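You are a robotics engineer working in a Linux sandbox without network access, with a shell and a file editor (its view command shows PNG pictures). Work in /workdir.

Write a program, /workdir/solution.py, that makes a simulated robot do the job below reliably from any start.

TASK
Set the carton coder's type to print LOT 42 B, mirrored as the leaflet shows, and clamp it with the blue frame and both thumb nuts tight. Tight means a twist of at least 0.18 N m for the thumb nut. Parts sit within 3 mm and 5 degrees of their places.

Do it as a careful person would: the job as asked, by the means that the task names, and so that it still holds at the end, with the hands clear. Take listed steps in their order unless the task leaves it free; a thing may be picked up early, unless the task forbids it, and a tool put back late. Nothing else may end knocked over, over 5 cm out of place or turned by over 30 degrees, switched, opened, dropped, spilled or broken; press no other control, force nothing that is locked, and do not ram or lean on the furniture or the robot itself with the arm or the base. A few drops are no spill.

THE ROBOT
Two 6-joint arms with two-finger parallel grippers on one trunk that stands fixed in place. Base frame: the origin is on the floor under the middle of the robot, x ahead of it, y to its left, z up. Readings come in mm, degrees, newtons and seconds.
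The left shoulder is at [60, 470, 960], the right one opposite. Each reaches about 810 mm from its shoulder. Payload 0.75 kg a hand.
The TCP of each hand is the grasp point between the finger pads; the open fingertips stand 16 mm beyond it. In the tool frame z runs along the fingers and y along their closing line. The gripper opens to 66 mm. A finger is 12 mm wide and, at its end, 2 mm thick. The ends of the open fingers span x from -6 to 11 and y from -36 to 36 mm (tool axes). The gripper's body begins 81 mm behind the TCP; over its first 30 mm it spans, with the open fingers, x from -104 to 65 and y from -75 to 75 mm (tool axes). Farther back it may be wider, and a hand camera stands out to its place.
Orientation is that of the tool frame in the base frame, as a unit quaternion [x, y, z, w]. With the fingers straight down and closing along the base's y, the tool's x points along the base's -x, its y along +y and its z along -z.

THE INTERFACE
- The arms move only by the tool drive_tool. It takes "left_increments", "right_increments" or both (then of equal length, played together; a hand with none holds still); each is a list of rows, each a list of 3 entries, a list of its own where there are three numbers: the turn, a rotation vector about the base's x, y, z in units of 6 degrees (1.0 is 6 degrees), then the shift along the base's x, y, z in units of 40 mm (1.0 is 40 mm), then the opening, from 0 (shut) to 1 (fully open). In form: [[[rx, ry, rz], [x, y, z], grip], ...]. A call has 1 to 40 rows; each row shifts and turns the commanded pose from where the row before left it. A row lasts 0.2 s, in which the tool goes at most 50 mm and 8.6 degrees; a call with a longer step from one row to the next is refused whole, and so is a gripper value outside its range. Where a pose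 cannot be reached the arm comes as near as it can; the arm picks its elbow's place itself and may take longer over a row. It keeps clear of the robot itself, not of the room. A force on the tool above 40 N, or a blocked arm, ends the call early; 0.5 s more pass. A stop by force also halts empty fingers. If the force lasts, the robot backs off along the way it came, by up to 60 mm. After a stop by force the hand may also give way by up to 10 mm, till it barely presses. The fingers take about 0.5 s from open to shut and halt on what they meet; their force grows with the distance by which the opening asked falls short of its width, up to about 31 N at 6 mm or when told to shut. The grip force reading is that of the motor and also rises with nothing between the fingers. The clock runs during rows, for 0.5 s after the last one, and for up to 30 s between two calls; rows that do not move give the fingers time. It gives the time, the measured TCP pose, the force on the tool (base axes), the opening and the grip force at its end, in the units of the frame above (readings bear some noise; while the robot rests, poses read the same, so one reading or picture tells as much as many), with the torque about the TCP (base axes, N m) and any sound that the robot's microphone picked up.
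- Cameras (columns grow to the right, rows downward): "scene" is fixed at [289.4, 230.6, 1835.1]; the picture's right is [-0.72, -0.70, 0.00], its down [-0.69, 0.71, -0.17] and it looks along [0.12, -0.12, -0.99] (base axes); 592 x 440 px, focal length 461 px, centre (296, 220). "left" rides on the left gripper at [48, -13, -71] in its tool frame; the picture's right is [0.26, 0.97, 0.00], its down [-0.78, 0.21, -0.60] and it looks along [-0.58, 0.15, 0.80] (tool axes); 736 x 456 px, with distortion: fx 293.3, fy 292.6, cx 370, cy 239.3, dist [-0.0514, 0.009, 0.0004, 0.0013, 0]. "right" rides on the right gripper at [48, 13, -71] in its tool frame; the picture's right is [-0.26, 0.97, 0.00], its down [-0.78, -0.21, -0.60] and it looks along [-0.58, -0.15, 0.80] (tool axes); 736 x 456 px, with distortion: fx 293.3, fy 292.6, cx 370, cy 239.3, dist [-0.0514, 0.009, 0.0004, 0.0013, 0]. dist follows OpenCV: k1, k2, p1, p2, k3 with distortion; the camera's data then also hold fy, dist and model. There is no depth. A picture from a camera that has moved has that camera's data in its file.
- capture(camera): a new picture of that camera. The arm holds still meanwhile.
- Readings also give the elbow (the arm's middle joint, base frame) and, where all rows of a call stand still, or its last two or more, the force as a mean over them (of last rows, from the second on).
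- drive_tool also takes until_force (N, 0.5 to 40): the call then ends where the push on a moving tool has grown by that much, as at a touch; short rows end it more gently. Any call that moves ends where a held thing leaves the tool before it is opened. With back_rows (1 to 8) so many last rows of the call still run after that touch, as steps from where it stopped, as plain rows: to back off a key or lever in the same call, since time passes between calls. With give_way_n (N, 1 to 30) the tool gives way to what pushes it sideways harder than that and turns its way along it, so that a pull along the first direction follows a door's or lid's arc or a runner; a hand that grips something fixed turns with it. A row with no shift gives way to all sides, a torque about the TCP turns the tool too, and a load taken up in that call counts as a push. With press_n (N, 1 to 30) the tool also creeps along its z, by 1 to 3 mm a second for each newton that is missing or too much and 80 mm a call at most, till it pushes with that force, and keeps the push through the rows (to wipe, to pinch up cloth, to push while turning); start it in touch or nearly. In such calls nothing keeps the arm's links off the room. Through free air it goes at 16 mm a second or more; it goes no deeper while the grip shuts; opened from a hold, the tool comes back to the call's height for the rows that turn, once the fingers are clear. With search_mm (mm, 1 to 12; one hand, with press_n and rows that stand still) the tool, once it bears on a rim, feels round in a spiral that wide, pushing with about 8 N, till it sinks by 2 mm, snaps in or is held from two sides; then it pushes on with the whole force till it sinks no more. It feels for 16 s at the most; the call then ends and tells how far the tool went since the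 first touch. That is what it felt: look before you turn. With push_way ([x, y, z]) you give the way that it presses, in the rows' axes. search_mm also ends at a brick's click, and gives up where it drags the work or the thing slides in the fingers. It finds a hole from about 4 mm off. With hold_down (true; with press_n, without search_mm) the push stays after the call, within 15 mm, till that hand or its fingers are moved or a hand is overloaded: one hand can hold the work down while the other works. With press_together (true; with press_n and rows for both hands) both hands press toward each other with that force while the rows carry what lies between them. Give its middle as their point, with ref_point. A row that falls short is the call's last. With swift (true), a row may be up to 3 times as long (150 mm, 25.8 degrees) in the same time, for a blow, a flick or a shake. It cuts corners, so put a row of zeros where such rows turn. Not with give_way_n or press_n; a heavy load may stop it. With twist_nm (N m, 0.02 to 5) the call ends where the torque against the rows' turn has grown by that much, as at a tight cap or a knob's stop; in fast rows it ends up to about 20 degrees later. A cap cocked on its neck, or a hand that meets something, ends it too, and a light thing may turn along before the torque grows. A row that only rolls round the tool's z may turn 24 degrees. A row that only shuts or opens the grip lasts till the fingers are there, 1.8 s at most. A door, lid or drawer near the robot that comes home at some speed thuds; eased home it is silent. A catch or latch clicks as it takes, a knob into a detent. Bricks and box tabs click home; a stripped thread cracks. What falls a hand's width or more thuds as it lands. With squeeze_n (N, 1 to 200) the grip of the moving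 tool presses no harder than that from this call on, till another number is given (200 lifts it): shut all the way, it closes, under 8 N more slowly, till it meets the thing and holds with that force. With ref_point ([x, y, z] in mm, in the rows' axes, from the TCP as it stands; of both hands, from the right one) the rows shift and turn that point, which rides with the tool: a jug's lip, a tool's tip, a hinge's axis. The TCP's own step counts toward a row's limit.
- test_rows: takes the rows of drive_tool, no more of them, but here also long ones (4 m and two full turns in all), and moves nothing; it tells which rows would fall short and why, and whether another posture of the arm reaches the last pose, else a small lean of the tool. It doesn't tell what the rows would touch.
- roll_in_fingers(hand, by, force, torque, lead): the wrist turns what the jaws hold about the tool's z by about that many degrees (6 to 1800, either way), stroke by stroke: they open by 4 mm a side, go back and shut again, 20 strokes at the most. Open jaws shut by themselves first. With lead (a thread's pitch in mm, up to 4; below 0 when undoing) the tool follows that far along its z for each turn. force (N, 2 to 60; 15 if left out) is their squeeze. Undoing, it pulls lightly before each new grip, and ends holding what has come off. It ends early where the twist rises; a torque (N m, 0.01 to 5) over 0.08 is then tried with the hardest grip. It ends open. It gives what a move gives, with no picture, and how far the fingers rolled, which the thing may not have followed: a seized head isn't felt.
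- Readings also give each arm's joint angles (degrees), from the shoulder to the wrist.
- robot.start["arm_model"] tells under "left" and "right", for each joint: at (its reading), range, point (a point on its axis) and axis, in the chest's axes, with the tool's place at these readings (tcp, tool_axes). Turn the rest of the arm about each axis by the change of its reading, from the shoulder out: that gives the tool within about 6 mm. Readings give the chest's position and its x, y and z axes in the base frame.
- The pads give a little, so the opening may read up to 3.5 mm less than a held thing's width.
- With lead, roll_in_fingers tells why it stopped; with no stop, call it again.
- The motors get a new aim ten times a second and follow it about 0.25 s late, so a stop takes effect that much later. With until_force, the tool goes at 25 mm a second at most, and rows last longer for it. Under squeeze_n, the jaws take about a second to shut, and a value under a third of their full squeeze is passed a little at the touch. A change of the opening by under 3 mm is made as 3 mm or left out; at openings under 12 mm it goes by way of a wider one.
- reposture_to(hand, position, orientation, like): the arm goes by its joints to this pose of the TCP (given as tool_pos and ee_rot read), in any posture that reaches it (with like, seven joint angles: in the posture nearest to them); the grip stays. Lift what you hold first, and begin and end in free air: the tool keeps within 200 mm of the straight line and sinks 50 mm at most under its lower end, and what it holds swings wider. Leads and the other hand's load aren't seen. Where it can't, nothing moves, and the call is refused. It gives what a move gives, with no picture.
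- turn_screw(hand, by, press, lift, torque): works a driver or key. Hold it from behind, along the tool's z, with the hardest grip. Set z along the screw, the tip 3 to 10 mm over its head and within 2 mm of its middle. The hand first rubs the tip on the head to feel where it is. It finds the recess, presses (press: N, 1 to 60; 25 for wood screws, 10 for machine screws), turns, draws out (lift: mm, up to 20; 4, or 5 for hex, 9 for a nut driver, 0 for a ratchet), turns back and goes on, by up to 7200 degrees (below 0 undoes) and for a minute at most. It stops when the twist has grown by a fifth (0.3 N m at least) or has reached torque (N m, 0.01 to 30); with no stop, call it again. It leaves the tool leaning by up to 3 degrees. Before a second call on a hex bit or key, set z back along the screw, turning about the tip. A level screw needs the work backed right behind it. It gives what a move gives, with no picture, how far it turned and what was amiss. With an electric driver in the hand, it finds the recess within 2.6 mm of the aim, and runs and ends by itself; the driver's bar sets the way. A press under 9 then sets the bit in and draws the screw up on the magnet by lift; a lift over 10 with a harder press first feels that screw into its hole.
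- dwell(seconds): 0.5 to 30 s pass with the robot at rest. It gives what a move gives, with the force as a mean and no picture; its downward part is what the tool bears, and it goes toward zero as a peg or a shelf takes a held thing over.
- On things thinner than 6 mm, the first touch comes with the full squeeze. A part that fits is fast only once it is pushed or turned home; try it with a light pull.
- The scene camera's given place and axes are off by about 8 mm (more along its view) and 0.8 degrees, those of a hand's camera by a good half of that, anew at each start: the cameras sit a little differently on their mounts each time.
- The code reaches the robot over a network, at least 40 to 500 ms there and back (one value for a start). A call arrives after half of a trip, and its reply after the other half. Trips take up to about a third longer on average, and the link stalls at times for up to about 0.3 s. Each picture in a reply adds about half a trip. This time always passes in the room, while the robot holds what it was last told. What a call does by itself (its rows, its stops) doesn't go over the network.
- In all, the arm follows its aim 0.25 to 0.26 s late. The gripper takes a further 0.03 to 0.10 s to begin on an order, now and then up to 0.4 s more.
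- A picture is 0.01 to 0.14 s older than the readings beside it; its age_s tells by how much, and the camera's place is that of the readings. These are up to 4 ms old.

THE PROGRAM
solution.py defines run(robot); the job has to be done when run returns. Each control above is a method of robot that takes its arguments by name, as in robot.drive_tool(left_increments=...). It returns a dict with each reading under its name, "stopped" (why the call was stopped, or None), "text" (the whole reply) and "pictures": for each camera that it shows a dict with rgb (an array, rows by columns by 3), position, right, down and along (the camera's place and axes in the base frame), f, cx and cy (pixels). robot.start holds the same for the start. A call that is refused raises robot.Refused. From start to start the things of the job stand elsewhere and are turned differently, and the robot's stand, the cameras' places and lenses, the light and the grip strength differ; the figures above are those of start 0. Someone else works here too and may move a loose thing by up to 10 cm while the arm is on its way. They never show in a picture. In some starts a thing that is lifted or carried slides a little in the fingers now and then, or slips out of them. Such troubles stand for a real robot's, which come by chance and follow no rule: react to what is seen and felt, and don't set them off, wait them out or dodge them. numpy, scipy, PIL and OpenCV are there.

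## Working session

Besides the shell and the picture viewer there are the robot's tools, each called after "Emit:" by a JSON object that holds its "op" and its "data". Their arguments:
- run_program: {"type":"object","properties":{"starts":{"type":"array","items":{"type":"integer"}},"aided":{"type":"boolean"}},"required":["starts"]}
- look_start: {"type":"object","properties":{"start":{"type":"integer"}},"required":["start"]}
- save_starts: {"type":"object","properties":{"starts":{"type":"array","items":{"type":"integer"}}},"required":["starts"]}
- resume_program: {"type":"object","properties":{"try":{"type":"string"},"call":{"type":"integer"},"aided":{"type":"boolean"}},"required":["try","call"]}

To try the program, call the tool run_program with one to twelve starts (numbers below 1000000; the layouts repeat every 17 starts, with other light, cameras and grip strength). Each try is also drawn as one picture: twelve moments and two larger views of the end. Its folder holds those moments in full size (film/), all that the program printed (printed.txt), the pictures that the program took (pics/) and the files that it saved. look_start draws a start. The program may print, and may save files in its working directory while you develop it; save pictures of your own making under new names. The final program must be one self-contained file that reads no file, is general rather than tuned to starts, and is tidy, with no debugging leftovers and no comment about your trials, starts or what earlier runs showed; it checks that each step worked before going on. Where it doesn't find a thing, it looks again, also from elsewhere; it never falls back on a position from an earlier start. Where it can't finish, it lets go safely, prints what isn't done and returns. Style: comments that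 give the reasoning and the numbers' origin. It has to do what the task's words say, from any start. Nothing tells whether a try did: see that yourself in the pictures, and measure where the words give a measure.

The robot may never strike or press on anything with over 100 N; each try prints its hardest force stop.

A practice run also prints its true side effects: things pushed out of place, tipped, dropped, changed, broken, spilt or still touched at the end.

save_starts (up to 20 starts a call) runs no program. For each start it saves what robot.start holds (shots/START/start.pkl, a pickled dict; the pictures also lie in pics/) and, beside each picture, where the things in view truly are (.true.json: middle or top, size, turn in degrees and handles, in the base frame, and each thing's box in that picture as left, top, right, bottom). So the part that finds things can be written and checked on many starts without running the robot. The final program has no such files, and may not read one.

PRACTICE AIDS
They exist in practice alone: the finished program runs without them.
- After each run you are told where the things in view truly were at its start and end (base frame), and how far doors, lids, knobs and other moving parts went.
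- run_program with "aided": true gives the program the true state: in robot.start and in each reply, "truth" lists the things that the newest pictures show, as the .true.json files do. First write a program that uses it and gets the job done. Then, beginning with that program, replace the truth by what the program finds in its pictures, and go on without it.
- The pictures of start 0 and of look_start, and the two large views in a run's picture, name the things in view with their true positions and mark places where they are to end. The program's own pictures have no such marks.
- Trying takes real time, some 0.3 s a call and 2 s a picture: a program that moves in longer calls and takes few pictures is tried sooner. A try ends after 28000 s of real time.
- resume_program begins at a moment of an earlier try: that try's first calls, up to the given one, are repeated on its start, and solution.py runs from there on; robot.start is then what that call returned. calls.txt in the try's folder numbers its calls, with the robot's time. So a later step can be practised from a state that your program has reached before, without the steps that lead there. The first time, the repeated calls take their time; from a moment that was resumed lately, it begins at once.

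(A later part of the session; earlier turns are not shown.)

Emit:
{"op": "run_program", "data": {"starts": [1000,1001,1002,1003,1004,1005,1006,1007]}}

```text
start 1000: the program ran to its end; ended at 1475 s after 680 calls; force stops 0; side effects: none; picture: runs/047_start1000/film.png
truly, at the start (base frame, mm): letter b type block middle [267.0, -40.0, 755.0], turned 18.0 degrees; figure two type block middle [351.0, 404.0, 755.0], turned -142.0 degrees; figure four type block middle [464.0, 258.0, 755.0], turned 121.0 degrees; word lot type block middle [528.0, 166.0, 757.0], turned 54.0 degrees; clamp frame middle [328.0, -165.0, 756.0], turned -89.0 degrees; thumb nut middle [412.0, 88.0, 753.0], turned 152.0 degrees; thumb nut middle [361.0, -39.0, 753.0], turned 61.0 degrees; figure seven type block middle [342.0, 83.0, 763.0], turned -94.0 degrees; figure one type block middle [348.0, 173.0, 763.0], turned -94.0 degrees; frame rest middle [328.0, -165.0, 747.0], turned -89.0 degrees; type board middle [348.0, 188.0, 745.0], turned -94.0 degrees; letter a type block middle [355.0, 288.0, 763.0], turned -94.0 degrees; type holder middle [472.0, 5.0, 763.0], turned -94.0 degrees; leaflet middle [500.0, -315.0, 874.0], turned -139.0 degrees; rear open box tuck flap middle [681.0, -97.0, 913.0], turned to 62.0 degrees (shut 10.0, open 80.0)
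truly, at the end (base frame, mm): letter b type block middle [477.0, 83.0, 769.0], turned -94.0 degrees; figure two type block middle [476.0, 67.0, 769.0], turned -94.0 degrees; figure four type block middle [475.0, 52.0, 769.0], turned -94.0 degrees; word lot type block middle [474.0, 26.0, 769.0], turned -94.0 degrees; clamp frame middle [476.0, 51.0, 766.0], turned 86.0 degrees; thumb nut middle [470.0, -19.0, 781.0], turned -89.0 degrees; thumb nut middle [480.0, 120.0, 781.0], turned 15.0 degrees; letter a type block middle [355.0, 288.0, 763.0], turned -94.0 degrees; leaflet middle [500.0, -315.0, 874.0], turned -139.0 degrees; figure one type block middle [348.0, 173.0, 763.0], turned -94.0 degrees; type board middle [348.0, 188.0, 745.0], turned -94.0 degrees; sweet sachet middle [558.0, -497.0, 750.0], turned 166.0 degrees; frame rest middle [329.0, -165.0, 747.0], turned -89.0 degrees; sweet sachet middle [569.0, -479.0, 744.0], turned 107.0 degrees
truly, parts that move: rear open box tuck flap turns from 10 (shut) to 80 (open) degrees: 62 at the start, 62 to 62 on the way, 62 at the end; rear open box lid turns from 0 (shut) to 115 (open) degrees: 115 at the start, 115 to 115 on the way, 115 at the end; rear open box right dust flap turns from 0 (shut) to 150 (open) degrees: 112 at the start, 112 to 112 on the way, 112 at the end

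start 1001: the program ran to its end; ended at 1435 s after 647 calls; force stops 0; side effects: none; picture: runs/047_start1001/film.png
truly, at the start (base frame, mm): letter b type block middle [411.0, 165.0, 767.0], turned -128.0 degrees; figure two type block middle [345.0, -72.0, 761.0], turned 169.0 degrees; figure four type block middle [403.0, 27.0, 767.0], turned 86.0 degrees; word lot type block middle [527.0, 287.0, 767.0], turned -167.0 degrees; clamp frame middle [299.0, -196.0, 769.0], turned -94.0 degrees; thumb nut middle [445.0, 112.0, 766.0], turned -105.0 degrees; thumb nut middle [446.0, 231.0, 766.0], turned -132.0 degrees; figure seven type block middle [345.0, 15.0, 775.0], turned -96.0 degrees; frame rest middle [299.0, -196.0, 760.0], turned -94.0 degrees; type holder middle [473.0, -67.0, 776.0], turned -96.0 degrees; figure one type block middle [354.0, 106.0, 775.0], turned -96.0 degrees; letter a type block middle [366.0, 220.0, 775.0], turned -96.0 degrees; type board middle [356.0, 121.0, 758.0], turned -96.0 degrees; leaflet middle [489.0, -389.0, 887.0], turned -141.0 degrees; rear open box tuck flap middle [678.0, -177.0, 926.0], turned to 62.0 degrees (shut 10.0, open 80.0); rear open box lid middle [697.0, -176.0, 869.0], turned to 115.0 degrees (shut 0.0, open 115.0)
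truly, at the end (base frame, mm): letter b type block middle [481.0, 11.0, 781.0], turned -96.0 degrees; figure two type block middle [479.0, -5.0, 781.0], turned -96.0 degrees; figure four type block middle [478.0, -20.0, 781.0], turned -96.0 degrees; word lot type block middle [475.0, -46.0, 781.0], turned -96.0 degrees; clamp frame middle [478.0, -22.0, 779.0], turned -96.0 degrees; thumb nut middle [470.0, -92.0, 794.0], turned 101.0 degrees; thumb nut middle [485.0, 47.0, 794.0], turned 36.0 degrees; leaflet middle [489.0, -389.0, 887.0], turned -141.0 degrees; letter a type block middle [366.0, 220.0, 775.0], turned -96.0 degrees; frame rest middle [299.0, -196.0, 760.0], turned -94.0 degrees
truly, parts that move: rear open box tuck flap turns from 10 (shut) to 80 (open) degrees: 62 at the start, 62 to 62 on the way, 62 at the end; rear open box lid turns from 0 (shut) to 115 (open) degrees: 115 at the start, 115 to 115 on the way, 115 at the end; rear open box right dust flap turns from 0 (shut) to 150 (open) degrees: 112 at the start, 112 to 112 on the way, 112 at the end; rear open box left dust flap turns from 0 (shut) to 150 (open) degrees: 112 at the start, 112 to 112 on the way, 112 at the end

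start 1002: the program ran to its end; ended at 1579 s after 610 calls; force stops 0; side effects: none; picture: runs/047_start1002/film.png
truly, at the start (base frame, mm): letter b type block middle [403.0, 157.0, 757.0], turned -106.0 degrees; figure two type block middle [405.0, 27.0, 757.0], turned 139.0 degrees; figure four type block middle [394.0, 73.0, 757.0], turned -147.0 degrees; word lot type block middle [478.0, 179.0, 757.0], turned -71.0 degrees; clamp frame middle [395.0, -188.0, 758.0], turned -80.0 degrees; thumb nut middle [371.0, 276.0, 755.0], turned -177.0 degrees; thumb nut middle [479.0, 295.0, 755.0], turned 104.0 degrees; figure seven type block middle [347.0, 30.0, 765.0], turned -81.0 degrees; letter a type block middle [313.0, 233.0, 765.0], turned -81.0 degrees; figure one type block middle [332.0, 119.0, 765.0], turned -81.0 degrees; marker cap middle [549.0, 296.0, 751.0], turned 17.0 degrees; frame rest middle [395.0, -188.0, 749.0], turned -80.0 degrees; type board middle [329.0, 134.0, 747.0], turned -81.0 degrees; marker pen middle [566.0, 247.0, 752.0], turned 17.0 degrees; type holder middle [491.0, -16.0, 765.0], turned -81.0 degrees; packing slip middle [673.0, 353.0, 744.0], turned 93.0 degrees
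truly, at the end (base frame, mm): letter b type block middle [479.0, 61.0, 771.0], turned -81.0 degrees; figure two type block middle [481.0, 44.0, 771.0], turned -81.0 degrees; figure four type block middle [484.0, 29.0, 771.0], turned -81.0 degrees; word lot type block middle [488.0, 4.0, 771.0], turned -81.0 degrees; clamp frame middle [484.0, 29.0, 768.0], turned 99.0 degrees; thumb nut middle [473.0, 97.0, 783.0], turned -13.0 degrees; thumb nut middle [495.0, -41.0, 783.0], turned -107.0 degrees; letter a type block middle [313.0, 233.0, 765.0], turned -81.0 degrees; leaflet middle [590.0, -323.0, 876.0], turned -126.0 degrees; frame rest middle [397.0, -188.0, 749.0], turned -81.0 degrees
truly, parts that move: rear open box tuck flap turns from 10 (shut) to 80 (open) degrees: 62 at the start, 62 to 62 on the way, 62 at the end; rear open box lid turns from 0 (shut) to 115 (open) degrees: 115 at the start, 115 to 115 on the way, 115 at the end; rear open box right dust flap turns from 0 (shut) to 150 (open) degrees: 112 at the start, 112 to 112 on the way, 112 at the end

start 1003: the program ran to its end; ended at 1600 s after 665 calls; force stops 0; side effects: none; picture: runs/047_start1003/film.png
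truly, at the start (base frame, mm): letter b type block middle [279.0, -136.0, 771.0], turned -45.0 degrees; figure two type block middle [380.0, 313.0, 771.0], turned 47.0 degrees; figure four type block middle [404.0, -85.0, 771.0], turned 132.0 degrees; word lot type block middle [476.0, 200.0, 771.0], turned -160.0 degrees; clamp frame middle [344.0, -258.0, 772.0], turned -85.0 degrees; thumb nut middle [403.0, 194.0, 769.0], turned 73.0 degrees; thumb nut middle [475.0, 292.0, 769.0], turned -128.0 degrees; figure one type block middle [341.0, 75.0, 779.0], turned -91.0 degrees; figure seven type block middle [339.0, -16.0, 779.0], turned -91.0 degrees; type board middle [341.0, 90.0, 761.0], turned -91.0 degrees; letter a type block middle [344.0, 190.0, 779.0], turned -91.0 degrees; frame rest middle [344.0, -258.0, 763.0], turned -85.0 degrees; type holder middle [472.0, -88.0, 779.0], turned -91.0 degrees; leaflet middle [513.0, -407.0, 890.0], turned -136.0 degrees; marker pen middle [594.0, 157.0, 766.0], turned 7.0 degrees; marker cap middle [587.0, 209.0, 766.0], turned 7.0 degrees
truly, at the end (base frame, mm): letter b type block middle [474.0, -9.0, 785.0], turned -92.0 degrees; figure two type block middle [474.0, -26.0, 785.0], turned -91.0 degrees; figure four type block middle [474.0, -42.0, 785.0], turned -91.0 degrees; word lot type block middle [473.0, -68.0, 785.0], turned -91.0 degrees; clamp frame middle [474.0, -44.0, 782.0], turned 88.0 degrees; thumb nut middle [472.0, -113.0, 797.0], turned 95.0 degrees; thumb nut middle [475.0, 27.0, 797.0], turned 136.0 degrees; leaflet middle [513.0, -407.0, 890.0], turned -136.0 degrees; frame rest middle [345.0, -258.0, 763.0], turned -85.0 degrees; letter a type block middle [344.0, 190.0, 779.0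], turned -91.0 degrees
truly, parts that move: rear open box tuck flap turns from 10 (shut) to 80 (open) degrees: 62 at the start, 62 to 62 on the way, 62 at the end; rear open box lid turns from 0 (shut) to 115 (open) degrees: 115 at the start, 115 to 115 on the way, 115 at the end; rear open box right dust flap turns from 0 (shut) to 150 (open) degrees: 112 at the start, 112 to 112 on the way, 112 at the end

start 1004: the program ran to its end; ended at 2057 s after 974 calls; force stops 0; side effects: none; picture: runs/047_start1004/film.png
truly, at the start (base frame, mm): letter b type block middle [510.0, 46.0, 761.0], turned -119.0 degrees; figure two type block middle [463.0, 118.0, 761.0], turned -29.0 degrees; figure four type block middle [453.0, -96.0, 763.0], turned -109.0 degrees; word lot type block middle [312.0, 143.0, 761.0], turned 81.0 degrees; clamp frame middle [365.0, -240.0, 762.0], turned -69.0 degrees; thumb nut middle [486.0, 286.0, 759.0], turned 19.0 degrees; thumb nut middle [482.0, 219.0, 759.0], turned -107.0 degrees; frame rest middle [365.0, -240.0, 753.0], turned -69.0 degrees; leaflet middle [553.0, -436.0, 880.0], turned -134.0 degrees; type holder middle [502.0, -118.0, 769.0], turned -89.0 degrees; figure one type block middle [366.0, 41.0, 769.0], turned -89.0 degrees; figure seven type block middle [367.0, -50.0, 769.0], turned -89.0 degrees; letter a type block middle [365.0, 156.0, 769.0], turned -89.0 degrees; type board middle [366.0, 56.0, 751.0], turned -89.0 degrees; rear open box tuck flap middle [718.0, -204.0, 919.0], turned to 62.0 degrees (shut 10.0, open 80.0); rear open box lid middle [737.0, -201.0, 862.0], turned to 115.0 degrees (shut 0.0, open 115.0)
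truly, at the end (base frame, mm): letter b type block middle [502.0, -40.0, 774.0], turned -90.0 degrees; figure two type block middle [502.0, -57.0, 774.0], turned -90.0 degrees; figure four type block middle [502.0, -72.0, 774.0], turned -90.0 degrees; word lot type block middle [502.0, -98.0, 774.0], turned -90.0 degrees; clamp frame middle [503.0, -73.0, 772.0], turned 90.0 degrees; thumb nut middle [501.0, -3.0, 787.0], turned -149.0 degrees; thumb nut middle [502.0, -143.0, 787.0], turned 108.0 degrees; leaflet middle [553.0, -436.0, 880.0], turned -134.0 degrees; frame rest middle [361.0, -242.0, 753.0], turned -69.0 degrees; letter a type block middle [365.0, 156.0, 769.0], turned -90.0 degrees
truly, parts that move: rear open box tuck flap turns from 10 (shut) to 80 (open) degrees: 62 at the start, 62 to 62 on the way, 62 at the end; rear open box lid turns from 0 (shut) to 115 (open) degrees: 115 at the start, 115 to 115 on the way, 115 at the end; rear open box left dust flap turns from 0 (shut) to 150 (open) degrees: 112 at the start, 112 to 112 on the way, 112 at the end; rear open box right dust flap turns from 0 (shut) to 150 (open) degrees: 112 at the start, 112 to 112 on the way, 112 at the end
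Trying again: the left arm halted: stopped in row 6 (left hand): the held thing left the tool; the commanded pose is now the measured one
Trying again: the right arm halted: stopped in row 26 (right hand): the held thing left the tool; the commanded pose is now the measured one
Trying again: the 2 is not in the fingers as it was gripped
Trying again: the right arm halted: stopped in row 6 (right hand): the held thing left the tool; the commanded pose is now the measured one
Trying again: the right arm halted: stopped in row 6 (right hand): the held thing left the tool; the commanded pose is now the measured one

start 1005: the program ran to its end; ended at 1308 s after 584 calls; force stops 0; side effects: none; picture: runs/047_start1005/film.png
truly, at the start (base frame, mm): letter b type block middle [367.0, -79.0, 777.0], turned 40.0 degrees; figure two type block middle [432.0, 119.0, 769.0], turned 112.0 degrees; figure four type block middle [291.0, -78.0, 769.0], turned -99.0 degrees; word lot type block middle [503.0, 137.0, 769.0], turned -72.0 degrees; clamp frame middle [364.0, -211.0, 770.0], turned -75.0 degrees; thumb nut middle [410.0, 204.0, 767.0], turned 64.0 degrees; thumb nut middle [266.0, 66.0, 767.0], turned -175.0 degrees; figure one type block middle [334.0, 43.0, 777.0], turned -84.0 degrees; type board middle [333.0, 58.0, 759.0], turned -84.0 degrees; letter a type block middle [322.0, 157.0, 777.0], turned -84.0 degrees; figure seven type block middle [344.0, -47.0, 777.0], turned -84.0 degrees; frame rest middle [364.0, -211.0, 761.0], turned -75.0 degrees; type holder middle [484.0, -78.0, 777.0], turned -82.0 degrees; marker pen middle [565.0, 184.0, 764.0], turned 16.0 degrees; leaflet middle [576.0, -386.0, 888.0], turned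 -127.0 degrees; marker cap middle [549.0, 234.0, 764.0], turned 16.0 degrees
truly, at the end (base frame, mm): letter b type block middle [473.0, 0.0, 783.0], turned -83.0 degrees; figure two type block middle [476.0, -16.0, 783.0], turned -82.0 degrees; figure four type block middle [478.0, -31.0, 783.0], turned -82.0 degrees; word lot type block middle [481.0, -57.0, 783.0], turned -82.0 degrees; clamp frame middle [479.0, -33.0, 780.0], turned -82.0 degrees; thumb nut middle [468.0, 36.0, 795.0], turned 152.0 degrees; thumb nut middle [487.0, -103.0, 795.0], turned -90.0 degrees; leaflet middle [576.0, -386.0, 888.0], turned -127.0 degrees; frame rest middle [364.0, -211.0, 761.0], turned -75.0 degrees; letter a type block middle [322.0, 157.0, 777.0], turned -84.0 degrees
truly, parts that move: rear open box tuck flap turns from 10 (shut) to 80 (open) degrees: 62 at the start, 62 to 62 on the way, 62 at the end; rear open box lid turns from 0 (shut) to 115 (open) degrees: 115 at the start, 115 to 115 on the way, 115 at the end; rear open box right dust flap turns from 0 (shut) to 150 (open) degrees: 112 at the start, 112 to 112 on the way, 112 at the end

start 1006: the program ran to its end; ended at 1518 s after 683 calls; force stops 0; side effects: none; picture: runs/047_start1006/film.png
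truly, at the start (base frame, mm): letter b type block middle [458.0, 53.0, 756.0], turned 38.0 degrees; figure two type block middle [547.0, 26.0, 756.0], turned -71.0 degrees; figure four type block middle [563.0, 80.0, 756.0], turned -143.0 degrees; word lot type block middle [434.0, 210.0, 756.0], turned 150.0 degrees; clamp frame middle [318.0, -279.0, 757.0], turned -91.0 degrees; thumb nut middle [465.0, 105.0, 754.0], turned 141.0 degrees; thumb nut middle [406.0, -188.0, 754.0], turned -30.0 degrees; rear open box tuck flap middle [684.0, -295.0, 914.0], turned to 62.0 degrees (shut 10.0, open 80.0); leaflet middle [487.0, -500.0, 875.0], turned -143.0 degrees; letter a type block middle [386.0, 112.0, 764.0], turned -98.0 degrees; rear open box lid middle [703.0, -295.0, 858.0], turned to 115.0 degrees (shut 0.0, open 115.0); figure one type block middle [370.0, -2.0, 764.0], turned -98.0 degrees; type board middle [372.0, 13.0, 746.0], turned -98.0 degrees; frame rest middle [318.0, -279.0, 748.0], turned -91.0 degrees; type holder middle [482.0, -179.0, 764.0], turned -98.0 degrees; figure seven type block middle [358.0, -92.0, 764.0], turned -98.0 degrees
truly, at the end (base frame, mm): letter b type block middle [493.0, -100.0, 770.0], turned -98.0 degrees; figure two type block middle [491.0, -116.0, 770.0], turned -98.0 degrees; figure four type block middle [489.0, -132.0, 770.0], turned -98.0 degrees; word lot type block middle [485.0, -157.0, 770.0], turned -98.0 degrees; clamp frame middle [489.0, -135.0, 767.0], turned -98.0 degrees; thumb nut middle [498.0, -65.0, 782.0], turned 0.0 degrees; thumb nut middle [479.0, -203.0, 782.0], turned -140.0 degrees; leaflet middle [487.0, -500.0, 875.0], turned -143.0 degrees; frame rest middle [320.0, -279.0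, 748.0], turned -92.0 degrees
truly, parts that move: rear open box tuck flap turns from 10 (shut) to 80 (open) degrees: 62 at the start, 62 to 62 on the way, 62 at the end; rear open box lid turns from 0 (shut) to 115 (open) degrees: 115 at the start, 115 to 115 on the way, 115 at the end; rear open box left dust flap turns from 0 (shut) to 150 (open) degrees: 112 at the start, 112 to 112 on the way, 112 at the end; rear open box right dust flap turns from 0 (shut) to 150 (open) degrees: 112 at the start, 112 to 112 on the way, 112 at the end

start 1007: the program ran to its end; ended at 1409 s after 664 calls; force stops 0; side effects: none; picture: runs/047_start1007/film.png
truly, at the start (base frame, mm): letter b type block middle [514.0, 331.0, 767.0], turned -36.0 degrees; figure two type block middle [307.0, 47.0, 767.0], turned -136.0 degrees; figure four type block middle [404.0, 147.0, 767.0], turned -20.0 degrees; word lot type block middle [477.0, 202.0, 767.0], turned 78.0 degrees; clamp frame middle [418.0, -259.0, 769.0], turned -106.0 degrees; thumb nut middle [441.0, -16.0, 766.0], turned -73.0 degrees; thumb nut middle [451.0, 107.0, 766.0], turned 113.0 degrees; letter a type block middle [352.0, 162.0, 775.0], turned -82.0 degrees; figure seven type block middle [379.0, -43.0, 775.0], turned -82.0 degrees; figure one type block middle [367.0, 48.0, 775.0], turned -82.0 degrees; type board middle [365.0, 63.0, 758.0], turned -82.0 degrees; frame rest middle [418.0, -259.0, 760.0], turned -106.0 degrees; type holder middle [522.0, -93.0, 776.0], turned -82.0 degrees; marker cap middle [589.0, 218.0, 762.0], turned 16.0 degrees; marker pen middle [605.0, 168.0, 763.0], turned 16.0 degrees; rear open box tuck flap middle [747.0, -152.0, 926.0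], turned to 62.0 degrees (shut 10.0, open 80.0)
truly, at the end (base frame, mm): letter b type block middle [512.0, -16.0, 781.0], turned -83.0 degrees; figure two type block middle [515.0, -32.0, 781.0], turned -83.0 degrees; figure four type block middle [517.0, -47.0, 781.0], turned -83.0 degrees; word lot type block middle [520.0, -73.0, 781.0], turned -82.0 degrees; clamp frame middle [517.0, -48.0, 779.0], turned 97.0 degrees; thumb nut middle [525.0, -118.0, 793.0], turned 159.0 degrees; thumb nut middle [507.0, 21.0, 794.0], turned 112.0 degrees; frame rest middle [418.0, -260.0, 760.0], turned -106.0 degrees; leaflet middle [613.0, -402.0, 887.0], turned -127.0 degrees; letter a type block middle [352.0, 162.0, 775.0], turned -82.0 degrees
truly, parts that move: rear open box tuck flap turns from 10 (shut) to 80 (open) degrees: 62 at the start, 62 to 62 on the way, 62 at the end; rear open box lid turns from 0 (shut) to 115 (open) degrees: 115 at the start, 115 to 115 on the way, 115 at the end; rear open box right dust flap turns from 0 (shut) to 150 (open) degrees: 112 at the start, 112 to 112 on the way, 112 at the end
```

View /workdir/runs/047_start1004/film.png

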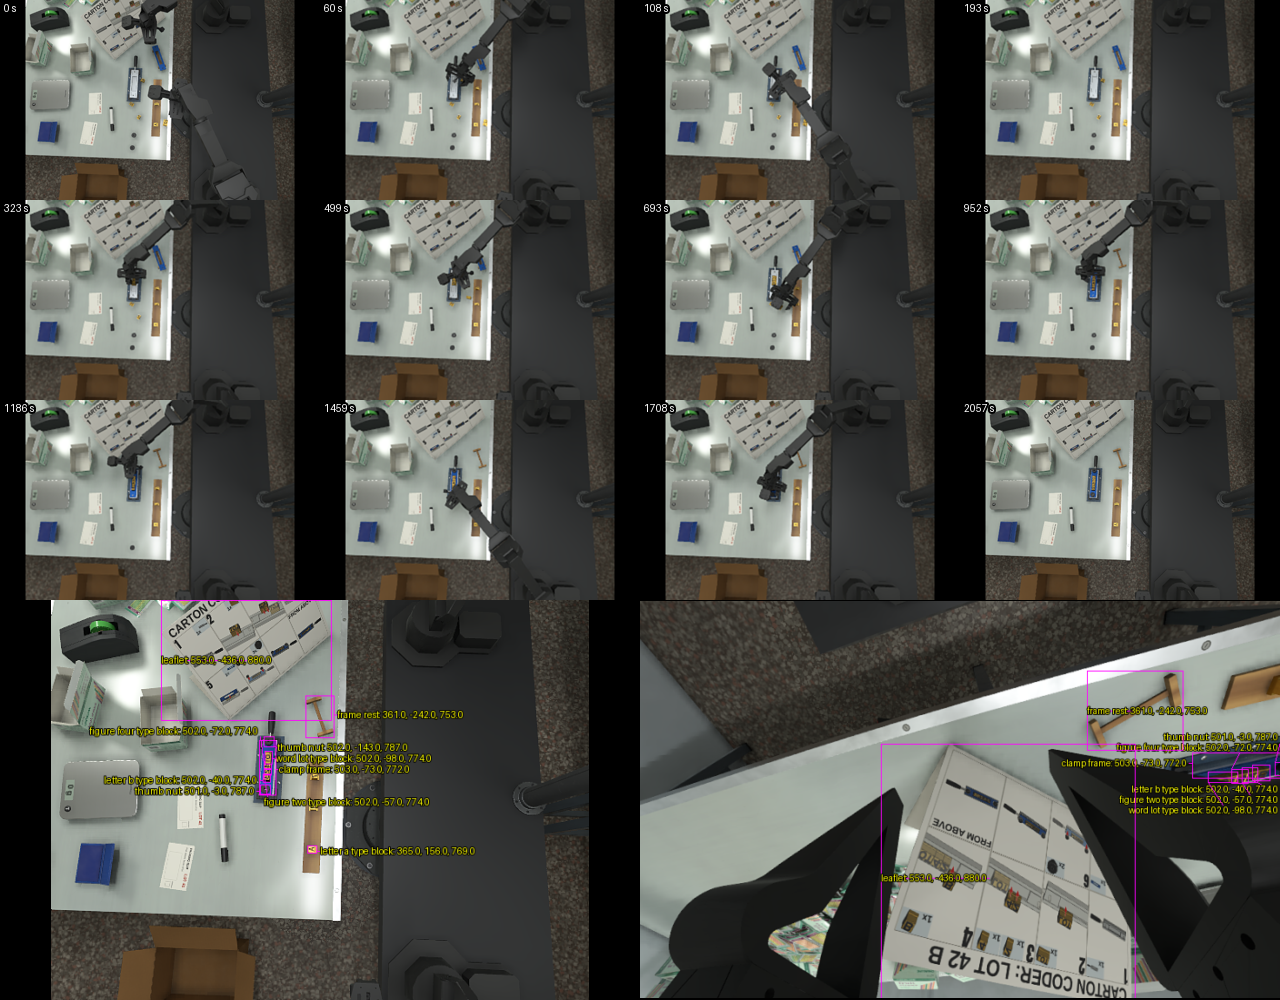

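```bash
cd /workdir && ls runs/047_start1004 && grep -n -i -E "thud|left the tool|crack|click" runs/047_start1004/calls.txt | cut -c1-260 | head -30; head -c 1500 runs/047_start1004/calls.txt
```

```text
calls.txt
film
film.png
pics
printed.txt
solution.py
1 2.0 s reposture_to
2 3.6 s reposture_to
3 3.8 s capture
4 8.7 s reposture_to
5 8.8 s capture
6 14.3 s drive_tool
7 14.4 s capture
8 14.6 s capture
9 15.5 s capture
10 23.6 s drive_tool
11 23.7 s capture
12 32.5 s drive_tool
13 36.3 s drive_tool
14 36.5 s capture
15 45.4 s drive_tool
16 47.6 s drive_tool
17 47.7 s capture
18 50.9 s drive_tool
19 51.0 s capture
20 59.9 s drive_tool
21 61.1 s drive_tool
22 61.2 s capture
23 63.8 s drive_tool
24 63.9 s capture
25 68.9 s drive_tool
26 73.1 s drive_tool
27 73.2 s capture
28 73.4 s capture
29 74.3 s capture
30 83.2 s drive_tool
31 84.5 s drive_tool
32 84.6 s capture
33 87.7 s drive_tool
34 87.8 s capture
35 90.6 s drive_tool
36 90.7 s capture
37 99.5 s drive_tool
38 100.4 s drive_tool
39 100.5 s capture
40 102.7 s drive_tool
41 102.8 s capture
42 107.7 s drive_tool
43 107.8 s capture
44 112.2 s drive_tool
45 112.4 s capture
46 115.5 s drive_tool
47 115.6 s capture
48 118.5 s drive_tool
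49 123.5 s drive_tool
50 123.7 s capture
51 125.8 s drive_tool
52 125.9 s capture
53 131.0 s drive_tool
54 134.6 s drive_tool
55 134.8 s capture
56 139.6 s drive_tool
57 139.7 s capture
58 144.8 s drive_tool
59 147.8 s drive_tool
60 148.0 s capture
61 152.8 s drive_tool
62 152.9 s capture
63 155.7 s drive_tool
64 155.8 s capture
65 162.2 s drive_tool
66 162.3 s capture
67 176.4 s drive_tool
68 176.5 s capture
69 178.6 s drive_tool
70 178.8 s capture
71 184.5 s drive_tool
72 184.6 s capture
73 192.6 s drive_tool
74 197.9 s drive_tool
75 198.0 s captu
```

```bash
cd /workdir && sed -n 560,1130p solution.py
```

```text
            if 0.4 < way * unit(eye - (0, 0, end))[2] < 0.95:        # end on, the bore isn't dark
                found.append(loop(circle(3.1, end, count=12)[::way], "black", 1.5))
        return found

    def oddity(self, m, ground):
        """From above, one on its head looks like an upright one that is sunk by 14 mm."""
        return np.interp(lowest(self, m) - ground, (-15, -3, 3, 8), (0.3, 0, 0, 0.04))


class Frame(Kind):
    stuff, size, slack = "paint", 60, 25

    def __init__(self):
        self.openings = [rectangle(44.5, 10, FRAME_THICKNESS)] + [
            circle(3.85, FRAME_THICKNESS, x) for x in (-STUD_X, STUD_X)]
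        super().__init__("frame", [box(-80.3, 80.3, -18, 18, 0, FRAME_THICKNESS)], [pose()],
                         (0, 180), retreats=(0, 1.2), shifts=(0, -25, 25))

    def grip(self, azimuth, tilt):
        """The fingertips' lower corner is level with the frame's underside."""
        t = np.radians(tilt)
        return grip_at((0, 0, 3 * np.cos(t) + 5 * abs(np.sin(t))), azimuth, tilt), 36

    def gaps(self, eye):
        return [self.openings]

    def edges(self, eye):
        """The walls are in shade, so where one shows only its foot gives a sure edge."""
        outer = loop(rectangle(80.3, 17.95, FRAME_THICKNESS), "blue", 3)
        rims = [outer] + [reverse(loop(opening, "blue", 3)) for opening in self.openings]
        foot = with_walls(only(outer, faces_eye(outer, eye)), eye, FRAME_THICKNESS)
        return ([only(rim, ~faces_eye(rim, eye)) for rim in rims]
                + [reverse(foot)._replace(channel="red")])


BLOCKS = {name: Block(name) for name in TYPE}
NUT, FRAME = Nut(), Frame()
ORDER = [BLOCKS[name] for name in ROW] + [FRAME, NUT, NUT]


def likeness(kind, m, picture, slack):
    """How well the part's colour covers its shape (-1 to 1), and the pixel where it does best.

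    The shape is drawn at pose m and slid over the picture by up to `slack` mm.
    """
    middle = apply(m, kind.middle)
    scale = picture.focal[0] / norm(middle - picture.camera[:3, 3])
    border, play = int(2 * scale) + 1, int(slack * scale)
    pixels = [picture.project(apply(m, solid)) for solid in kind.solids]
    origin = np.floor(np.vstack(pixels).min(0)) - border
    size = np.ceil(np.vstack(pixels).max(0) + border - origin).astype(int) + 1
    shape = np.zeros(size[::-1], np.uint8)
    for corners in pixels:
        cv2.fillConvexPoly(shape, cv2.convexHull(np.int32((corners - origin) * 16)), 1, shift=4)
    around = cv2.dilate(shape, np.ones((2 * border + 1,) * 2, np.uint8))
    for loops in kind.gaps(apply(inv(m), picture.camera[:3, 3])):
        cv2.fillPoly(shape, [np.int32((picture.project(apply(m, c)) - origin) * 16) for c in loops],
                     0, shift=4)
    window = np.c_[np.eye(2), play - origin], tuple(map(int, size + 2 * play))
    seen = ((2 * cv2.warpAffine(picture.channel(kind.stuff), *window) - 1)
            * cv2.warpAffine(picture.clear, *window))
    scores = cv2.matchTemplate(seen, (2 * np.float32(shape) - 1) * around, cv2.TM_CCORR)
    _, best, _, where = cv2.minMaxLoc(scores)
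    return best / around.sum(), picture.project(middle) + where - play


def meeting_point(pictures, pixels, near):
    """The point closest to the pixels' rays; `near` settles what they leave open."""
    a, b = 0.01 * np.eye(3), 0.01 * near
    for picture, pixel in zip(pictures, pixels):
        d = picture.rays(pixel)
        across = np.eye(3) - d.T @ d
        a, b = a + across, b + across @ picture.camera[:3, 3]
    return np.linalg.solve(a, b)


class Part:
    """A part as last seen; the score (up to 1) tells how well it matched the pictures."""

    def __init__(self, kind, m, score):
        self.kind, self.pose, self.score = kind, m, score
        self.turns = 0.0             # of a nut: how far it has been turned on its stud

    @property
    def middle(self):
        return apply(self.pose, self.kind.middle)

    @property
    def edges(self):
        return self.kind.edges if upright(self.pose) else self.kind.shape

    def covers(self, point):
        reach = np.ptp(self.kind.corners, axis=0) / 2 + 2
        return (abs(apply(inv(self.pose), point) - self.kind.middle) < reach).all()


def guess_by_shape(kinds, spot, pictures):
    """Likely poses of a part at a spot: each way of resting, at its two best headings."""
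    guesses = []
    for kind in kinds:
        for rest in kind.stances:
            tries = []
            round_ = kind is NUT and abs(rest[2, 2]) > 0.9
            for yaw in [0] if round_ else range(0, 360, 4 if kind is FRAME else 12):
                m = pose(*spot, rz=yaw) @ rest
                scores, pixels = zip(*(likeness(kind, m, p, kind.slack) for p in pictures))
                middle = apply(m, kind.middle)
                m = shifted(m, meeting_point(pictures, pixels, middle) - middle)
                tries.append(Part(kind, m, np.mean(scores)))
            guesses += best_of(tries, 2)
    return best_of(guesses, 12 if NUT in kinds else 8)


def guess_by_type(blocks, spot, pictures):
    """Likely poses of a block that stands or leans: match its type in the flattened pictures."""
    centre = spot + (0, 0, FACE_Z + 4)       # between a block on the table and one on the board
    cells = np.dstack([*np.meshgrid(*2 * [np.arange(-50, 51) * CELL]), np.zeros((101, 101))])
    tries = {block: [] for block in blocks}
    for rx, ry in [(0, 0), (13, 0), (-13, 0), (0, 13), (0, -13)]:
        plane = pose(*centre, rx, ry)
        flats = [sample(p.channel("yellow"), p.project(apply(plane, cells))) for p in pictures]
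        for yaw in range(0, 360, 8):
            turn = cv2.getRotationMatrix2D((50, 50), yaw, 1)
            turned = [cv2.warpAffine(flat, turn, flat.shape) for flat in flats]
            for block in blocks:
                peaks = [cv2.minMaxLoc(cv2.matchTemplate(flat, block.stamp, cv2.TM_CCOEFF_NORMED))
                         for flat in turned]
                _, scores, _, corners = zip(*peaks)
                tries[block].append((np.mean(scores), plane @ pose(rz=yaw), np.array(corners)))
    guesses = []
    for block in blocks:
        for score, m, corners in sorted(tries[block], key=lambda t: -t[0])[:2]:
            places = (corners + np.array(block.stamp.shape[::-1]) // 2 - 50) * CELL
            pixels = [p.project(apply(m, (*place, 0))) for p, place in zip(pictures, places)]
            face = shifted(m, meeting_point(pictures, pixels, centre) - centre)
            guesses.append(Part(block, face @ pose(z=-FACE_Z), score))
    return best_of(guesses, 6)


def missing(kinds, parts):
    """Those of the kinds of which the bench has more than these parts."""
    known = [part.kind for part in parts]
    return [kind for kind in kinds if known.count(kind) < (2 if kind is NUT else 1)]


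def best_of(parts, count):
    return sorted(parts, key=lambda part: -part.score)[:count]


def agreement(kind, m, picture):
    """How well a picture shows a part at about this pose, by its edges, marks and colour.

    The right part scores about 0.8, a wrong one below 0.6.
    """
    found = fit(kind.edges, m, [picture], (0.5, 0.5, 0.5, 0.1, 0.1, 0.1), (3, 2))
    marks = fit(kind.marks, found.pose, [picture], [0.01] * 6, (2,)) if upright(m) else found
    return (found.share + marks.share + likeness(kind, found.pose, picture, 1)[0]) / 3


def recognise(kinds, spot, pictures, known):
    """Which of these kinds of part lies at a spot, and how; the known parts are not meant."""
    guesses = guess_by_shape(kinds, spot, pictures)
    if kinds[0].stuff == "brass":
        guesses += guess_by_type(kinds, spot, pictures)
    for part in guesses:
        for _ in range(2):      # twice, as a part that leans on something is 15 degrees off a rest
            part.pose = fit(part.kind.edges, part.pose, pictures, (3, 3, 3, 4, 4, 6), (4, 2)).pose
        part.score = np.mean([agreement(part.kind, part.pose, picture) for picture in pictures])
        part.score -= any(other.covers(part.middle) for other in known)
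    return max(guesses, key=lambda part: part.score - part.kind.oddity(part.pose, spot[2]))


# ---------------------------------------------------------------- one arm and its camera

FULL_OPENING = 66.0
# Corners of the finger on the tool's +y side, with its pad at y = 0.
FINGER = np.array([(8, 0, 15), (-2, 0, 15), (8.5, 1.9, 15), (20, 27.6, -43), (-30, 8, -64),
                   (22, 8, -64), (29, 60, -46), (-30, 60, -70)], float)
# The outline of its tip as the hand's camera sees it.
FINGER_EDGES = edges_between([(14.21, 14.74, -14), (7, -0.1, 14.9), (-1.3, -0.2, 14)],
                             [(8.48, 1.89, 15), (-1, -0.21, 14.54), (-15.74, 3.89, -25)],
                             "black", 1.5)


def on_finger(points, opening, sign):
    return (points + (0, opening / 2, 0)) * (1, sign, 1)


def step_sizes(tools):
    """Shifts and turns from each pose of a sequence to the next."""
    turns = Rotation.from_matrix(tools[1:, :3, :3] @ np.swapaxes(tools[:-1, :3, :3], 1, 2))
    return np.diff(tools[:, :3, 3], axis=0), np.degrees(turns.as_rotvec())


def between(a, b, count=12):
    """Poses on the straight way from a to b."""
    step = six(inv(a) @ b)
    return np.array([a @ pose(*step * t) for t in np.linspace(0, 1, count)])


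def lag_terms(q, ways):
    """The factors of each joint's sag and friction: 1, load, way of turning, way times load.

    The load is the torque of the arm's weight, about 1 with the links held out level.
    """
    forearm = about(1, q[1] + q[2])
    hand = forearm @ about(2, q[3]) @ about(1, q[4])
    moment = np.cross(hand[:, 2], (0, 0, -1))
    elbow = forearm[0, 2] + 0.25 * hand[0, 2]
    shoulder = 0.6 * np.sin(np.radians(q[1] + CRANK)) + 0.5 * elbow
    load = np.array([0, shoulder, elbow, moment @ forearm[:, 2], moment @ hand[:, 1], 0])
    return np.array([np.ones(6), load, ways, ways * abs(load)])


# Degrees of lag for each of these factors and each joint, as measured on this type of arm.
TYPICAL_LAG = np.array([(0, 0.05, 0, 0, 0, 0), (0, -1.42, -0.5, -0.5, -0.48, 0),
                        (0.34, 0.1, 0.35, 0.1, 0.08, 0.28), (0, 0.68, 0.07, 0, 0, 0)])
STIFFNESS = np.array([80, 80, 80, 10, 10, 10])       # N m a radian: torque read against lag


class Arm:
    """Moves one arm in true poses: its readings corrected by the calibrated joint offsets.

    Each joint comes to rest behind its command by a sag plus or minus its friction,
    according to the way it last turned.  Both are learnt from every free move (with a
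    Kalman filter) and added to the commands.
    """

    def __init__(self, robot, side):
        self.robot, self.side = robot, side
        self.offsets = np.zeros(6)
        self.read(robot.start)
        self.mount = inv(self.tool) @ Picture(robot.start["pictures"][side]).camera
        self.lag = TYPICAL_LAG.copy()
        self.lag_doubt = np.diag(np.repeat([0.1, 0.15, 0.06, 0.07], 6) ** 2)
        self.aim = None              # the command, as joint angles; None while it isn't known
        self.grip = 1.0
        self.held = self.hold = None     # the part in the fingers and its pose in the tool frame
        self.grip_index = None           # which of its kind's grips that is
        self.parked = False
        self.finger_mount = self.window = None      # set by measure_mount

    def read(self, reply):
        signs = (-1, 1, 1, -1, 1, -1) if self.side == "left" else 1
        angles = np.delete(reply[self.side + "_joint angles"], 2) * signs
        m = forward(self.side, angles)
        m[:3, 3] = reply[self.side + "_tool_pos"]       # ten times finer than the angles
        self.reading = inverse(self.side, m)
        self.opening = reply[self.side + "_grip_width"]

    @property
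    def joints(self):
        return self.reading + self.offsets

    @property
    def tool(self):
        return forward(self.side, self.joints)

    # ---- moving

    def call(self, control, **arguments):
        try:
            reply = getattr(self.robot, control)(**arguments)
        except self.robot.Refused as refusal:
            raise Trouble(f"the {self.side} arm refused a move: {refusal}") from None
        self.read(reply)
        return reply

    def command(self, m):
        """Set the command outright (drive_tool only adds to it), so that it is known."""
        self.call("reposture_to", hand=self.side, position=m[:3, 3].tolist(),
                  orientation=Rotation.from_matrix(m[:3, :3]).as_quat().tolist())
        self.aim = inverse(self.side, m)
        self.lag[0] = TYPICAL_LAG[0]         # this term had taken up the drift of the old command
        self.lag_doubt[:6, :6] += 0.15 ** 2 * np.eye(6)

    def drive(self, rows, **limits):
        reply = self.call("drive_tool", **{self.side + "_increments": rows}, **limits)
        why = reply["stopped"] or "out of reach" * ("out of reach" in reply["text"])
        if why:
            self.aim = None
            sort = Resisted if "torque grew" in why else Trouble
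            raise sort(f"the {self.side} arm halted: {why}")

    def send(self, aims, **limits):
        """Play joint commands as rows, each a little under the limit of 50 mm and 8.6 degrees."""
        chain = [self.aim]
        for aim in aims:
            shift, turn = step_sizes(forward(self.side, [chain[-1], aim]))
            pieces = 1 + int(max(norm(shift) / 47, norm(turn) / 8.1))
            chain += list(np.linspace(chain[-1], aim, pieces + 1)[1:])
        rows = [[(turn / 6).tolist(), (shift / 40).tolist(), self.grip]
                for shift, turn in zip(*step_sizes(forward(self.side, chain)))]
        self.aim = None
        for first in range(0, len(rows), 40):
            self.drive(rows[first:first + 40], **limits)
        self.aim = chain[-1]

    def lag_at(self, q, ways):
        return (self.lag * lag_terms(q, ways + np.zeros(6))).sum(0)

    def hold_here(self):
        """After the robot has changed the command by itself, make it the present pose."""
        self.command(forward(self.side, self.reading + self.lag_at(self.joints, 0)))

    def aims_along(self, path, pace, ways):
        """Joint commands for a dense path of true joint angles, and the ways the joints end on.

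        A pace of 1 is 85 % of the robot's top speed.
        """
        shifts, turns = step_sizes(forward(self.side, path))
        lengths = np.maximum(norm(shifts, axis=1) / 42, norm(turns, axis=1) / 7.6)
        rows = np.r_[0, np.cumsum(lengths)] / pace
        # Easing out makes the joints stop alike each time, which the learnt lag relies on.
        steps = [0.4] + [1] * int(np.ceil(rows[-1] - 1.3)) + [0.6, 0.24, 0.06, 0]
        aims, before = [], path[0]
        for mark in np.cumsum(steps) / sum(steps) * rows[-1]:
            q = np.array([np.interp(mark, rows, column) for column in path.T])
            ways = np.clip(ways + (q - before) / 0.1, -1, 1)
            aims.append(q - self.offsets + self.lag_at(q, ways))
            before = q
        return aims, ways

    @property
    def ways(self):
        """Where each joint stands within its friction, from -1 to 1."""
        sag, full = self.lag_at(self.joints, 0), self.lag_at(self.joints, 1)
        return np.clip((self.aim - self.reading - sag) / np.maximum(full - sag, 0.05), -1, 1)

    def follow(self, path, pace=1.0, free=True, **limits):
        """Go along a path of true joint angles; `free` if it ends touching nothing."""
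        self.parked = False
        if self.aim is None:
            self.hold_here()
        aims, ways = self.aims_along(path, pace, self.ways)
        self.send(aims, **limits)
        if free and norm(self.miss(forward(self.side, path[-1]))) < 7:
            self.learn_lag(path[-1], ways)
        elif free:
            self.aim = None          # more than friction explains: set the command anew

    def jacobian(self, q):
        """The tool's shift and turn for a degree of each joint."""
        return np.hstack(step_sizes(forward(self.side, q + 0.01 * np.tri(7, 6, -1)))).T / 0.01

    def pressing(self, newtons):
        """What to add to the joint angles to push straight down.

        Merely aiming too deep would also push the hand outward, by half as much.
        """
        levers = np.degrees(self.jacobian(self.joints)[2]) / 1000
        return -np.degrees(newtons * levers / STIFFNESS)

    def learn_lag(self, q, ways):
        jacobian = self.jacobian(q)
        h = jacobian @ np.hstack([np.diag(term) for term in lag_terms(q, ways)])
        noise = np.diag([0.6] * 3 + [0.2] * 3) ** 2        # the robot's rounding of its command
        self.lag_doubt[:6, :6] += 0.03 ** 2 * np.eye(6)
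        gain = self.lag_doubt @ h.T @ inv(h @ self.lag_doubt @ h.T + noise)
        self.lag += (gain @ jacobian @ (q - self.joints)).reshape(4, 6)
        self.lag_doubt -= gain @ h @ self.lag_doubt

    def line(self, target, pace=0.4, free=True):
        self.follow(inverse(self.side, between(self.tool, target)), pace, free)

    def wring(self, path, **limits):
        """Turn something that guides the hand, without making up for the joints' lag.

        The stop on twist is dependable only in rows that all turn about the same axis.
        """
        if self.aim is None:
            self.hold_here()
        self.send(self.aim + path[1:] - path[0], **limits)

    def relax(self):
        """Ease off a push, so that the hand does not spring aside when the jaws open.

        A stretched arm rises by 5 mm for 2 mm of error in its command, which would lift a
        part off its seat.  So it eases off in steps, and only till the hand begins to rise.
        """
        level = self.tool[2, 3]
        for share in (0.4, 0.5, 0.7):
            if self.aim is None or self.tool[2, 3] > level + 0.7:
                break
            slack = self.reading + self.lag_at(self.joints, (0, 0.5, 1, 0, 0, 0))
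            self.send([self.aim + share * (slack - self.aim)])

    def miss(self, target):
        """How far the pads are from where the target pose has them."""
        return apply(self.tool, PAD) - apply(target, PAD)

    def settle(self, target, within=1.2):
        """Close in on a pose, at best to the 1 mm that the robot rounds its command to."""
        for _ in range(4):
            if norm(self.miss(target) * (1, 1, 0.7)) < within:
                break
            self.line(target)
        off = norm(self.miss(target))
        if off > within + 3:
            raise Trouble(f"the {self.side} hand is held up {off:.0f} mm from its aim")

    def set_opening(self, opening):
        self.grip = min(opening / FULL_OPENING, 1.0)
        self.drive([[[0, 0, 0], [0, 0, 0], self.grip]] * 2)

    def shut_on(self, name, width):
        """Grip a thing of this width; the pads give up to 3.5 mm."""
        self.set_opening(0)
        if not width - 4.5 < self.opening < width + 1.5:
            raise Trouble(f"the jaws shut to {self.opening:.0f} mm, which is not the {name}")

    # ---- seeing

    def look(self):
        """A new picture, with the fingers masked and the camera at its calibrated place."""
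        picture = Picture(self.robot.capture(camera=self.side)["pictures"][self.side])
        picture.camera = self.mount
        for sign in (-1, 1):
            picture.hide(on_finger(FINGER, self.opening, sign))
        picture.arm, picture.reading = self, self.reading
        picture.camera = self.tool @ self.mount
        return picture

    def measure_mount(self):
        """Find where the camera sits on the hand from the outline of the open fingers."""
        fingers = [Edges(on_finger(FINGER_EDGES.points, self.opening, sign),
                         FINGER_EDGES.ways * (sign, 1, sign), "black") for sign in (-1, 1)]
        picture = Picture(self.robot.capture(camera=self.side)["pictures"][self.side])
        picture.camera = self.mount
        starts = np.mgrid[-12:13:6, -12:13:6, -12:13:8].reshape(3, -1).T    # 3 times the usual 4 mm
        found = max((fit(lambda _: fingers, pose(*start), [picture], (6, 6, 6, 0.3, 0.3, 0.3),
                         (16, 8, 4, 2)) for start in starts), key=lambda f: f.count)
        if found.share < 0.75:           # one finger alone makes up to 0.65
            return False
        self.mount = self.finger_mount = inv(found.pose) @ self.mount
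        self.window = picture            # what the camera can see, in the tool frame
        picture.camera = self.mount
        for sign in (-1, 1):
            picture.hide(on_finger(FINGER, FULL_OPENING, sign))
        return True

    def would_see(self, tools, points):
        """For each tool pose, which of the points the camera would have in view."""
        return self.window.sees((points - tools[:, None, :3, 3]) @ tools[:, :3, :3])


# ---------------------------------------------------------------- reach and room

def lattice(xs, ys, zs, radius):
    return [(x, y, z, radius) for x in xs for y in ys for z in zs]


# The hand as balls (x, y, z, radius) in the tool frame.  One finger, as FINGER:
FINGER_BALLS = np.array(
    lattice((-2, 3, 8), [1], [15], 1) + lattice((-3, 3, 8), [2.7], [8], 2.4)
    + lattice((-5, 1, 7), [5], [-1], 4) + lattice((-6, 7), [8.5], [-13], 6.5)
    + lattice((-9, 8), [13], [-28], 9) + lattice((-12, 10), [19], [-46], 13)
    + lattice((-14, 12), [25], [-68], 18))
# The slide rail, the camera, the box on the other side of the hand, the motor and the wrist:
HAND_BALLS = np.array(
    lattice((-25, 25), (-57, -19, 19, 57), [-98], 24) + lattice([50], (-14, 14), [-84], 24)
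    + lattice((-72, -98), (-17, 17), [-126], 25) + lattice([0], [0], (-150, -200), 50))

BERTH = 8.0      # the body keeps this much farther off than the fingers: the type board's height

Obstacle = namedtuple("Obstacle", "into half")      # a box: base-to-box transform, half sizes


def obstacle(m, corners):
    low, high = corners.min(0), corners.max(0)
    return Obstacle(inv(m @ pose(*(low + high) / 2)), (high - low) / 2)


def distance(points, obstacles):
    """From each point to the nearest obstacle; below zero inside one."""
    flat = np.reshape(points, (-1, 3))
    nearest = np.full(len(flat), np.inf)
    for into, half in obstacles:
        x, y, z = (abs(apply(into, flat)) - half).T
        outside = np.sqrt(x.clip(0) ** 2 + y.clip(0) ** 2 + z.clip(0) ** 2)
        nearest = np.minimum(nearest, outside + np.maximum(np.maximum(x, y), z).clip(None, 0))
    return nearest.reshape(np.shape(points)[:-1])


def clearance(tools, opening, obstacles, load=()):
    """For each tool pose, the least gap between the obstacles and the hand with its load."""
    finger = FINGER_BALLS + (0, opening / 2, 0, 0)
    balls = np.vstack([finger, finger * (1, -1, 1, 1), HAND_BALLS + (0, 0, 0, BERTH)]
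                      + [(*corner, 0) for corner in load])
    centres = balls[:, :3] @ np.swapaxes(tools[:, :3, :3], 1, 2) + tools[:, None, :3, 3]
    return (distance(centres, obstacles) - balls[:, 3]).min(1, initial=np.inf)


# The joints' ranges less 3 to 5 degrees for their lag.  The elbow (straight at 11 degrees)
# and the wrist (straight at 0) are kept bent, as the arm loses a direction there.
JOINT_LOW = np.array([-170, -100, 36, -170, 10, -171])
JOINT_HIGH = np.array([170, 66, 170, 170, 122, 171])
JOINT_EASE = np.array([10, 5, 14, 10, 12, 10])


def strain(arm, tools):
    """0 for poses that the arm takes with ease, 1 a joint at its limit, infinite beyond."""
    q = inverse(arm.side, tools) - arm.offsets
    room = np.minimum(q - JOINT_LOW, JOINT_HIGH - q) / JOINT_EASE
    return np.where((room > 0).all(-1), ((1 - room).clip(0) ** 2).sum(-1), np.inf)


# ---------------------------------------------------------------- the bench

# The holder's nest is screwed to the bench, so the bench is described in the holder's frame.
WORK_AREA = np.array([(-405, -216), (330, 290)])     # from the bench's left and front edges on
# Boxes that the hands keep out of.
FIXTURES = [
    (pose(), box(-2000, 2000, -2000, 2000, -500, 0)),         # the table
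    (pose(), box(-102, 102, -40, 40, 0, 4)),                  # the nest's plate
    (pose(), box(-90, -58, -28, 28, 0, 15)),                  # its corner stops
    (pose(), box(58, 90, -28, 28, 0, 15)),
    (pose(), box(-83, 83, -21, 21, 0, RIM)),                  # the holder
    (pose(), box(83, 175, -11, 11, 0, 24)),                   # its handle
    (pose(STUD_X), box(-3, 3, -3, 3, 0, STUD_TOP)),
    (pose(-STUD_X), box(-3, 3, -3, 3, 0, STUD_TOP)),
    (pose(363, 50, rz=-45), box(-215, 215, -100, 100, 0, 110)),    # the leaflet, leaning back
    (pose(363, 50, rz=-45), box(-215, 215, -60, 100, 0, 270)),
    (pose(), box(-150, 260, 200, 600, 0, 190)),               # the cartons at the back
    (pose(-205, 114, rz=8), box(-72, 72, -9, 9, 0, 18)),      # the marker pen
]
TRUNK = obstacle(pose(), box(-300, 185, -700, 700, 0, 825))     # in the base frame
SURE = 0.7                   # a part that agrees this well with its pictures needs no second look
FAR = 430.0                  # from this far, the smallest block is still 8 pixels wide
NOMINAL_TABLE = 750.0        # only for the first look; the calibration gives the true height


def spot_holder(picture):
    """The best match for the holder (score, pose) in a picture laid flat on the table.

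    It is a bright bar on a dark blue plate, with a black handle at one end.  The score is a
    correlation of brightness and blueness: over 0.4 for the holder, under that for clutter.
    """
    cell = 3.0
    x, y = np.meshgrid(np.arange(60, 900, cell), np.arange(-950, 950, cell))
    floor = np.dstack([x, y, np.full(x.shape, NOMINAL_TABLE + 10)])
    rgb = sample(picture.rgb, picture.project(floor)).astype(np.float32) + 10
    flat = np.dstack([np.log(rgb[..., 0]), np.log(rgb[..., 2] / rgb[..., 0]).clip(-0.2, 0.7)])
    seen = picture.sees(floor)
    flat[~seen] = np.median(flat[seen], axis=0) if seen.any() else 0
    found = []
    for yaw in range(0, 360, 6):
        model = np.zeros((127, 127, 2), np.float32)
        for at, half_x, half_y, shade in [(0, 102, 40, (-1, 0.5)), (0, 83, 21, (0.1, 0)),
                                          (138, 35, 10, (-1.3, 0))]:
            corners = apply(pose(rz=yaw) @ pose(at), rectangle(half_x, half_y, 0))[:, :2]
            cv2.fillConvexPoly(model, np.int32(corners / cell + 63.5), shade)
        near = cv2.dilate(np.float32(model[..., 0] != 0), np.ones((9, 9)))
        model = (model - model[near > 0].mean(0)) * near[..., None]
        total = sum(cv2.filter2D(flat[..., k], -1, model[..., k]) for k in range(2))
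        variance = (cv2.filter2D((flat ** 2).sum(2), -1, near)
                    - (cv2.filter2D(flat, -1, near) ** 2).sum(2) / near.sum())
        score = total / norm(model) / np.sqrt(variance.clip(0) + 0.02 * near.sum())
        _, best, _, (column, row) = cv2.minMaxLoc(score)
        found.append((best, pose(x[row, column], y[row, column], NOMINAL_TABLE, rz=yaw)))
    return max(found, key=lambda candidate: candidate[0])


def fit_holder(picture, guess, slack):
    """The holder's pose in one picture, from a guess that may be `slack` pixels off."""
    red = cv2.GaussianBlur(picture.channel("red"), (0, 0), 1.8)
    slope = np.dstack([cv2.Sobel(red, -1, 1, 0), cv2.Sobel(red, -1, 0, 1)]) / 8
    slope *= (picture.clear / (norm(slope, axis=2) + 5))[..., None]
    shifts = np.mgrid[-slack:slack + 1:2, -slack:slack + 1:2].reshape(2, -1).T
    eye, middle = picture.camera[:3, 3], picture.project(guess[:3, 3])
    starts = []
```

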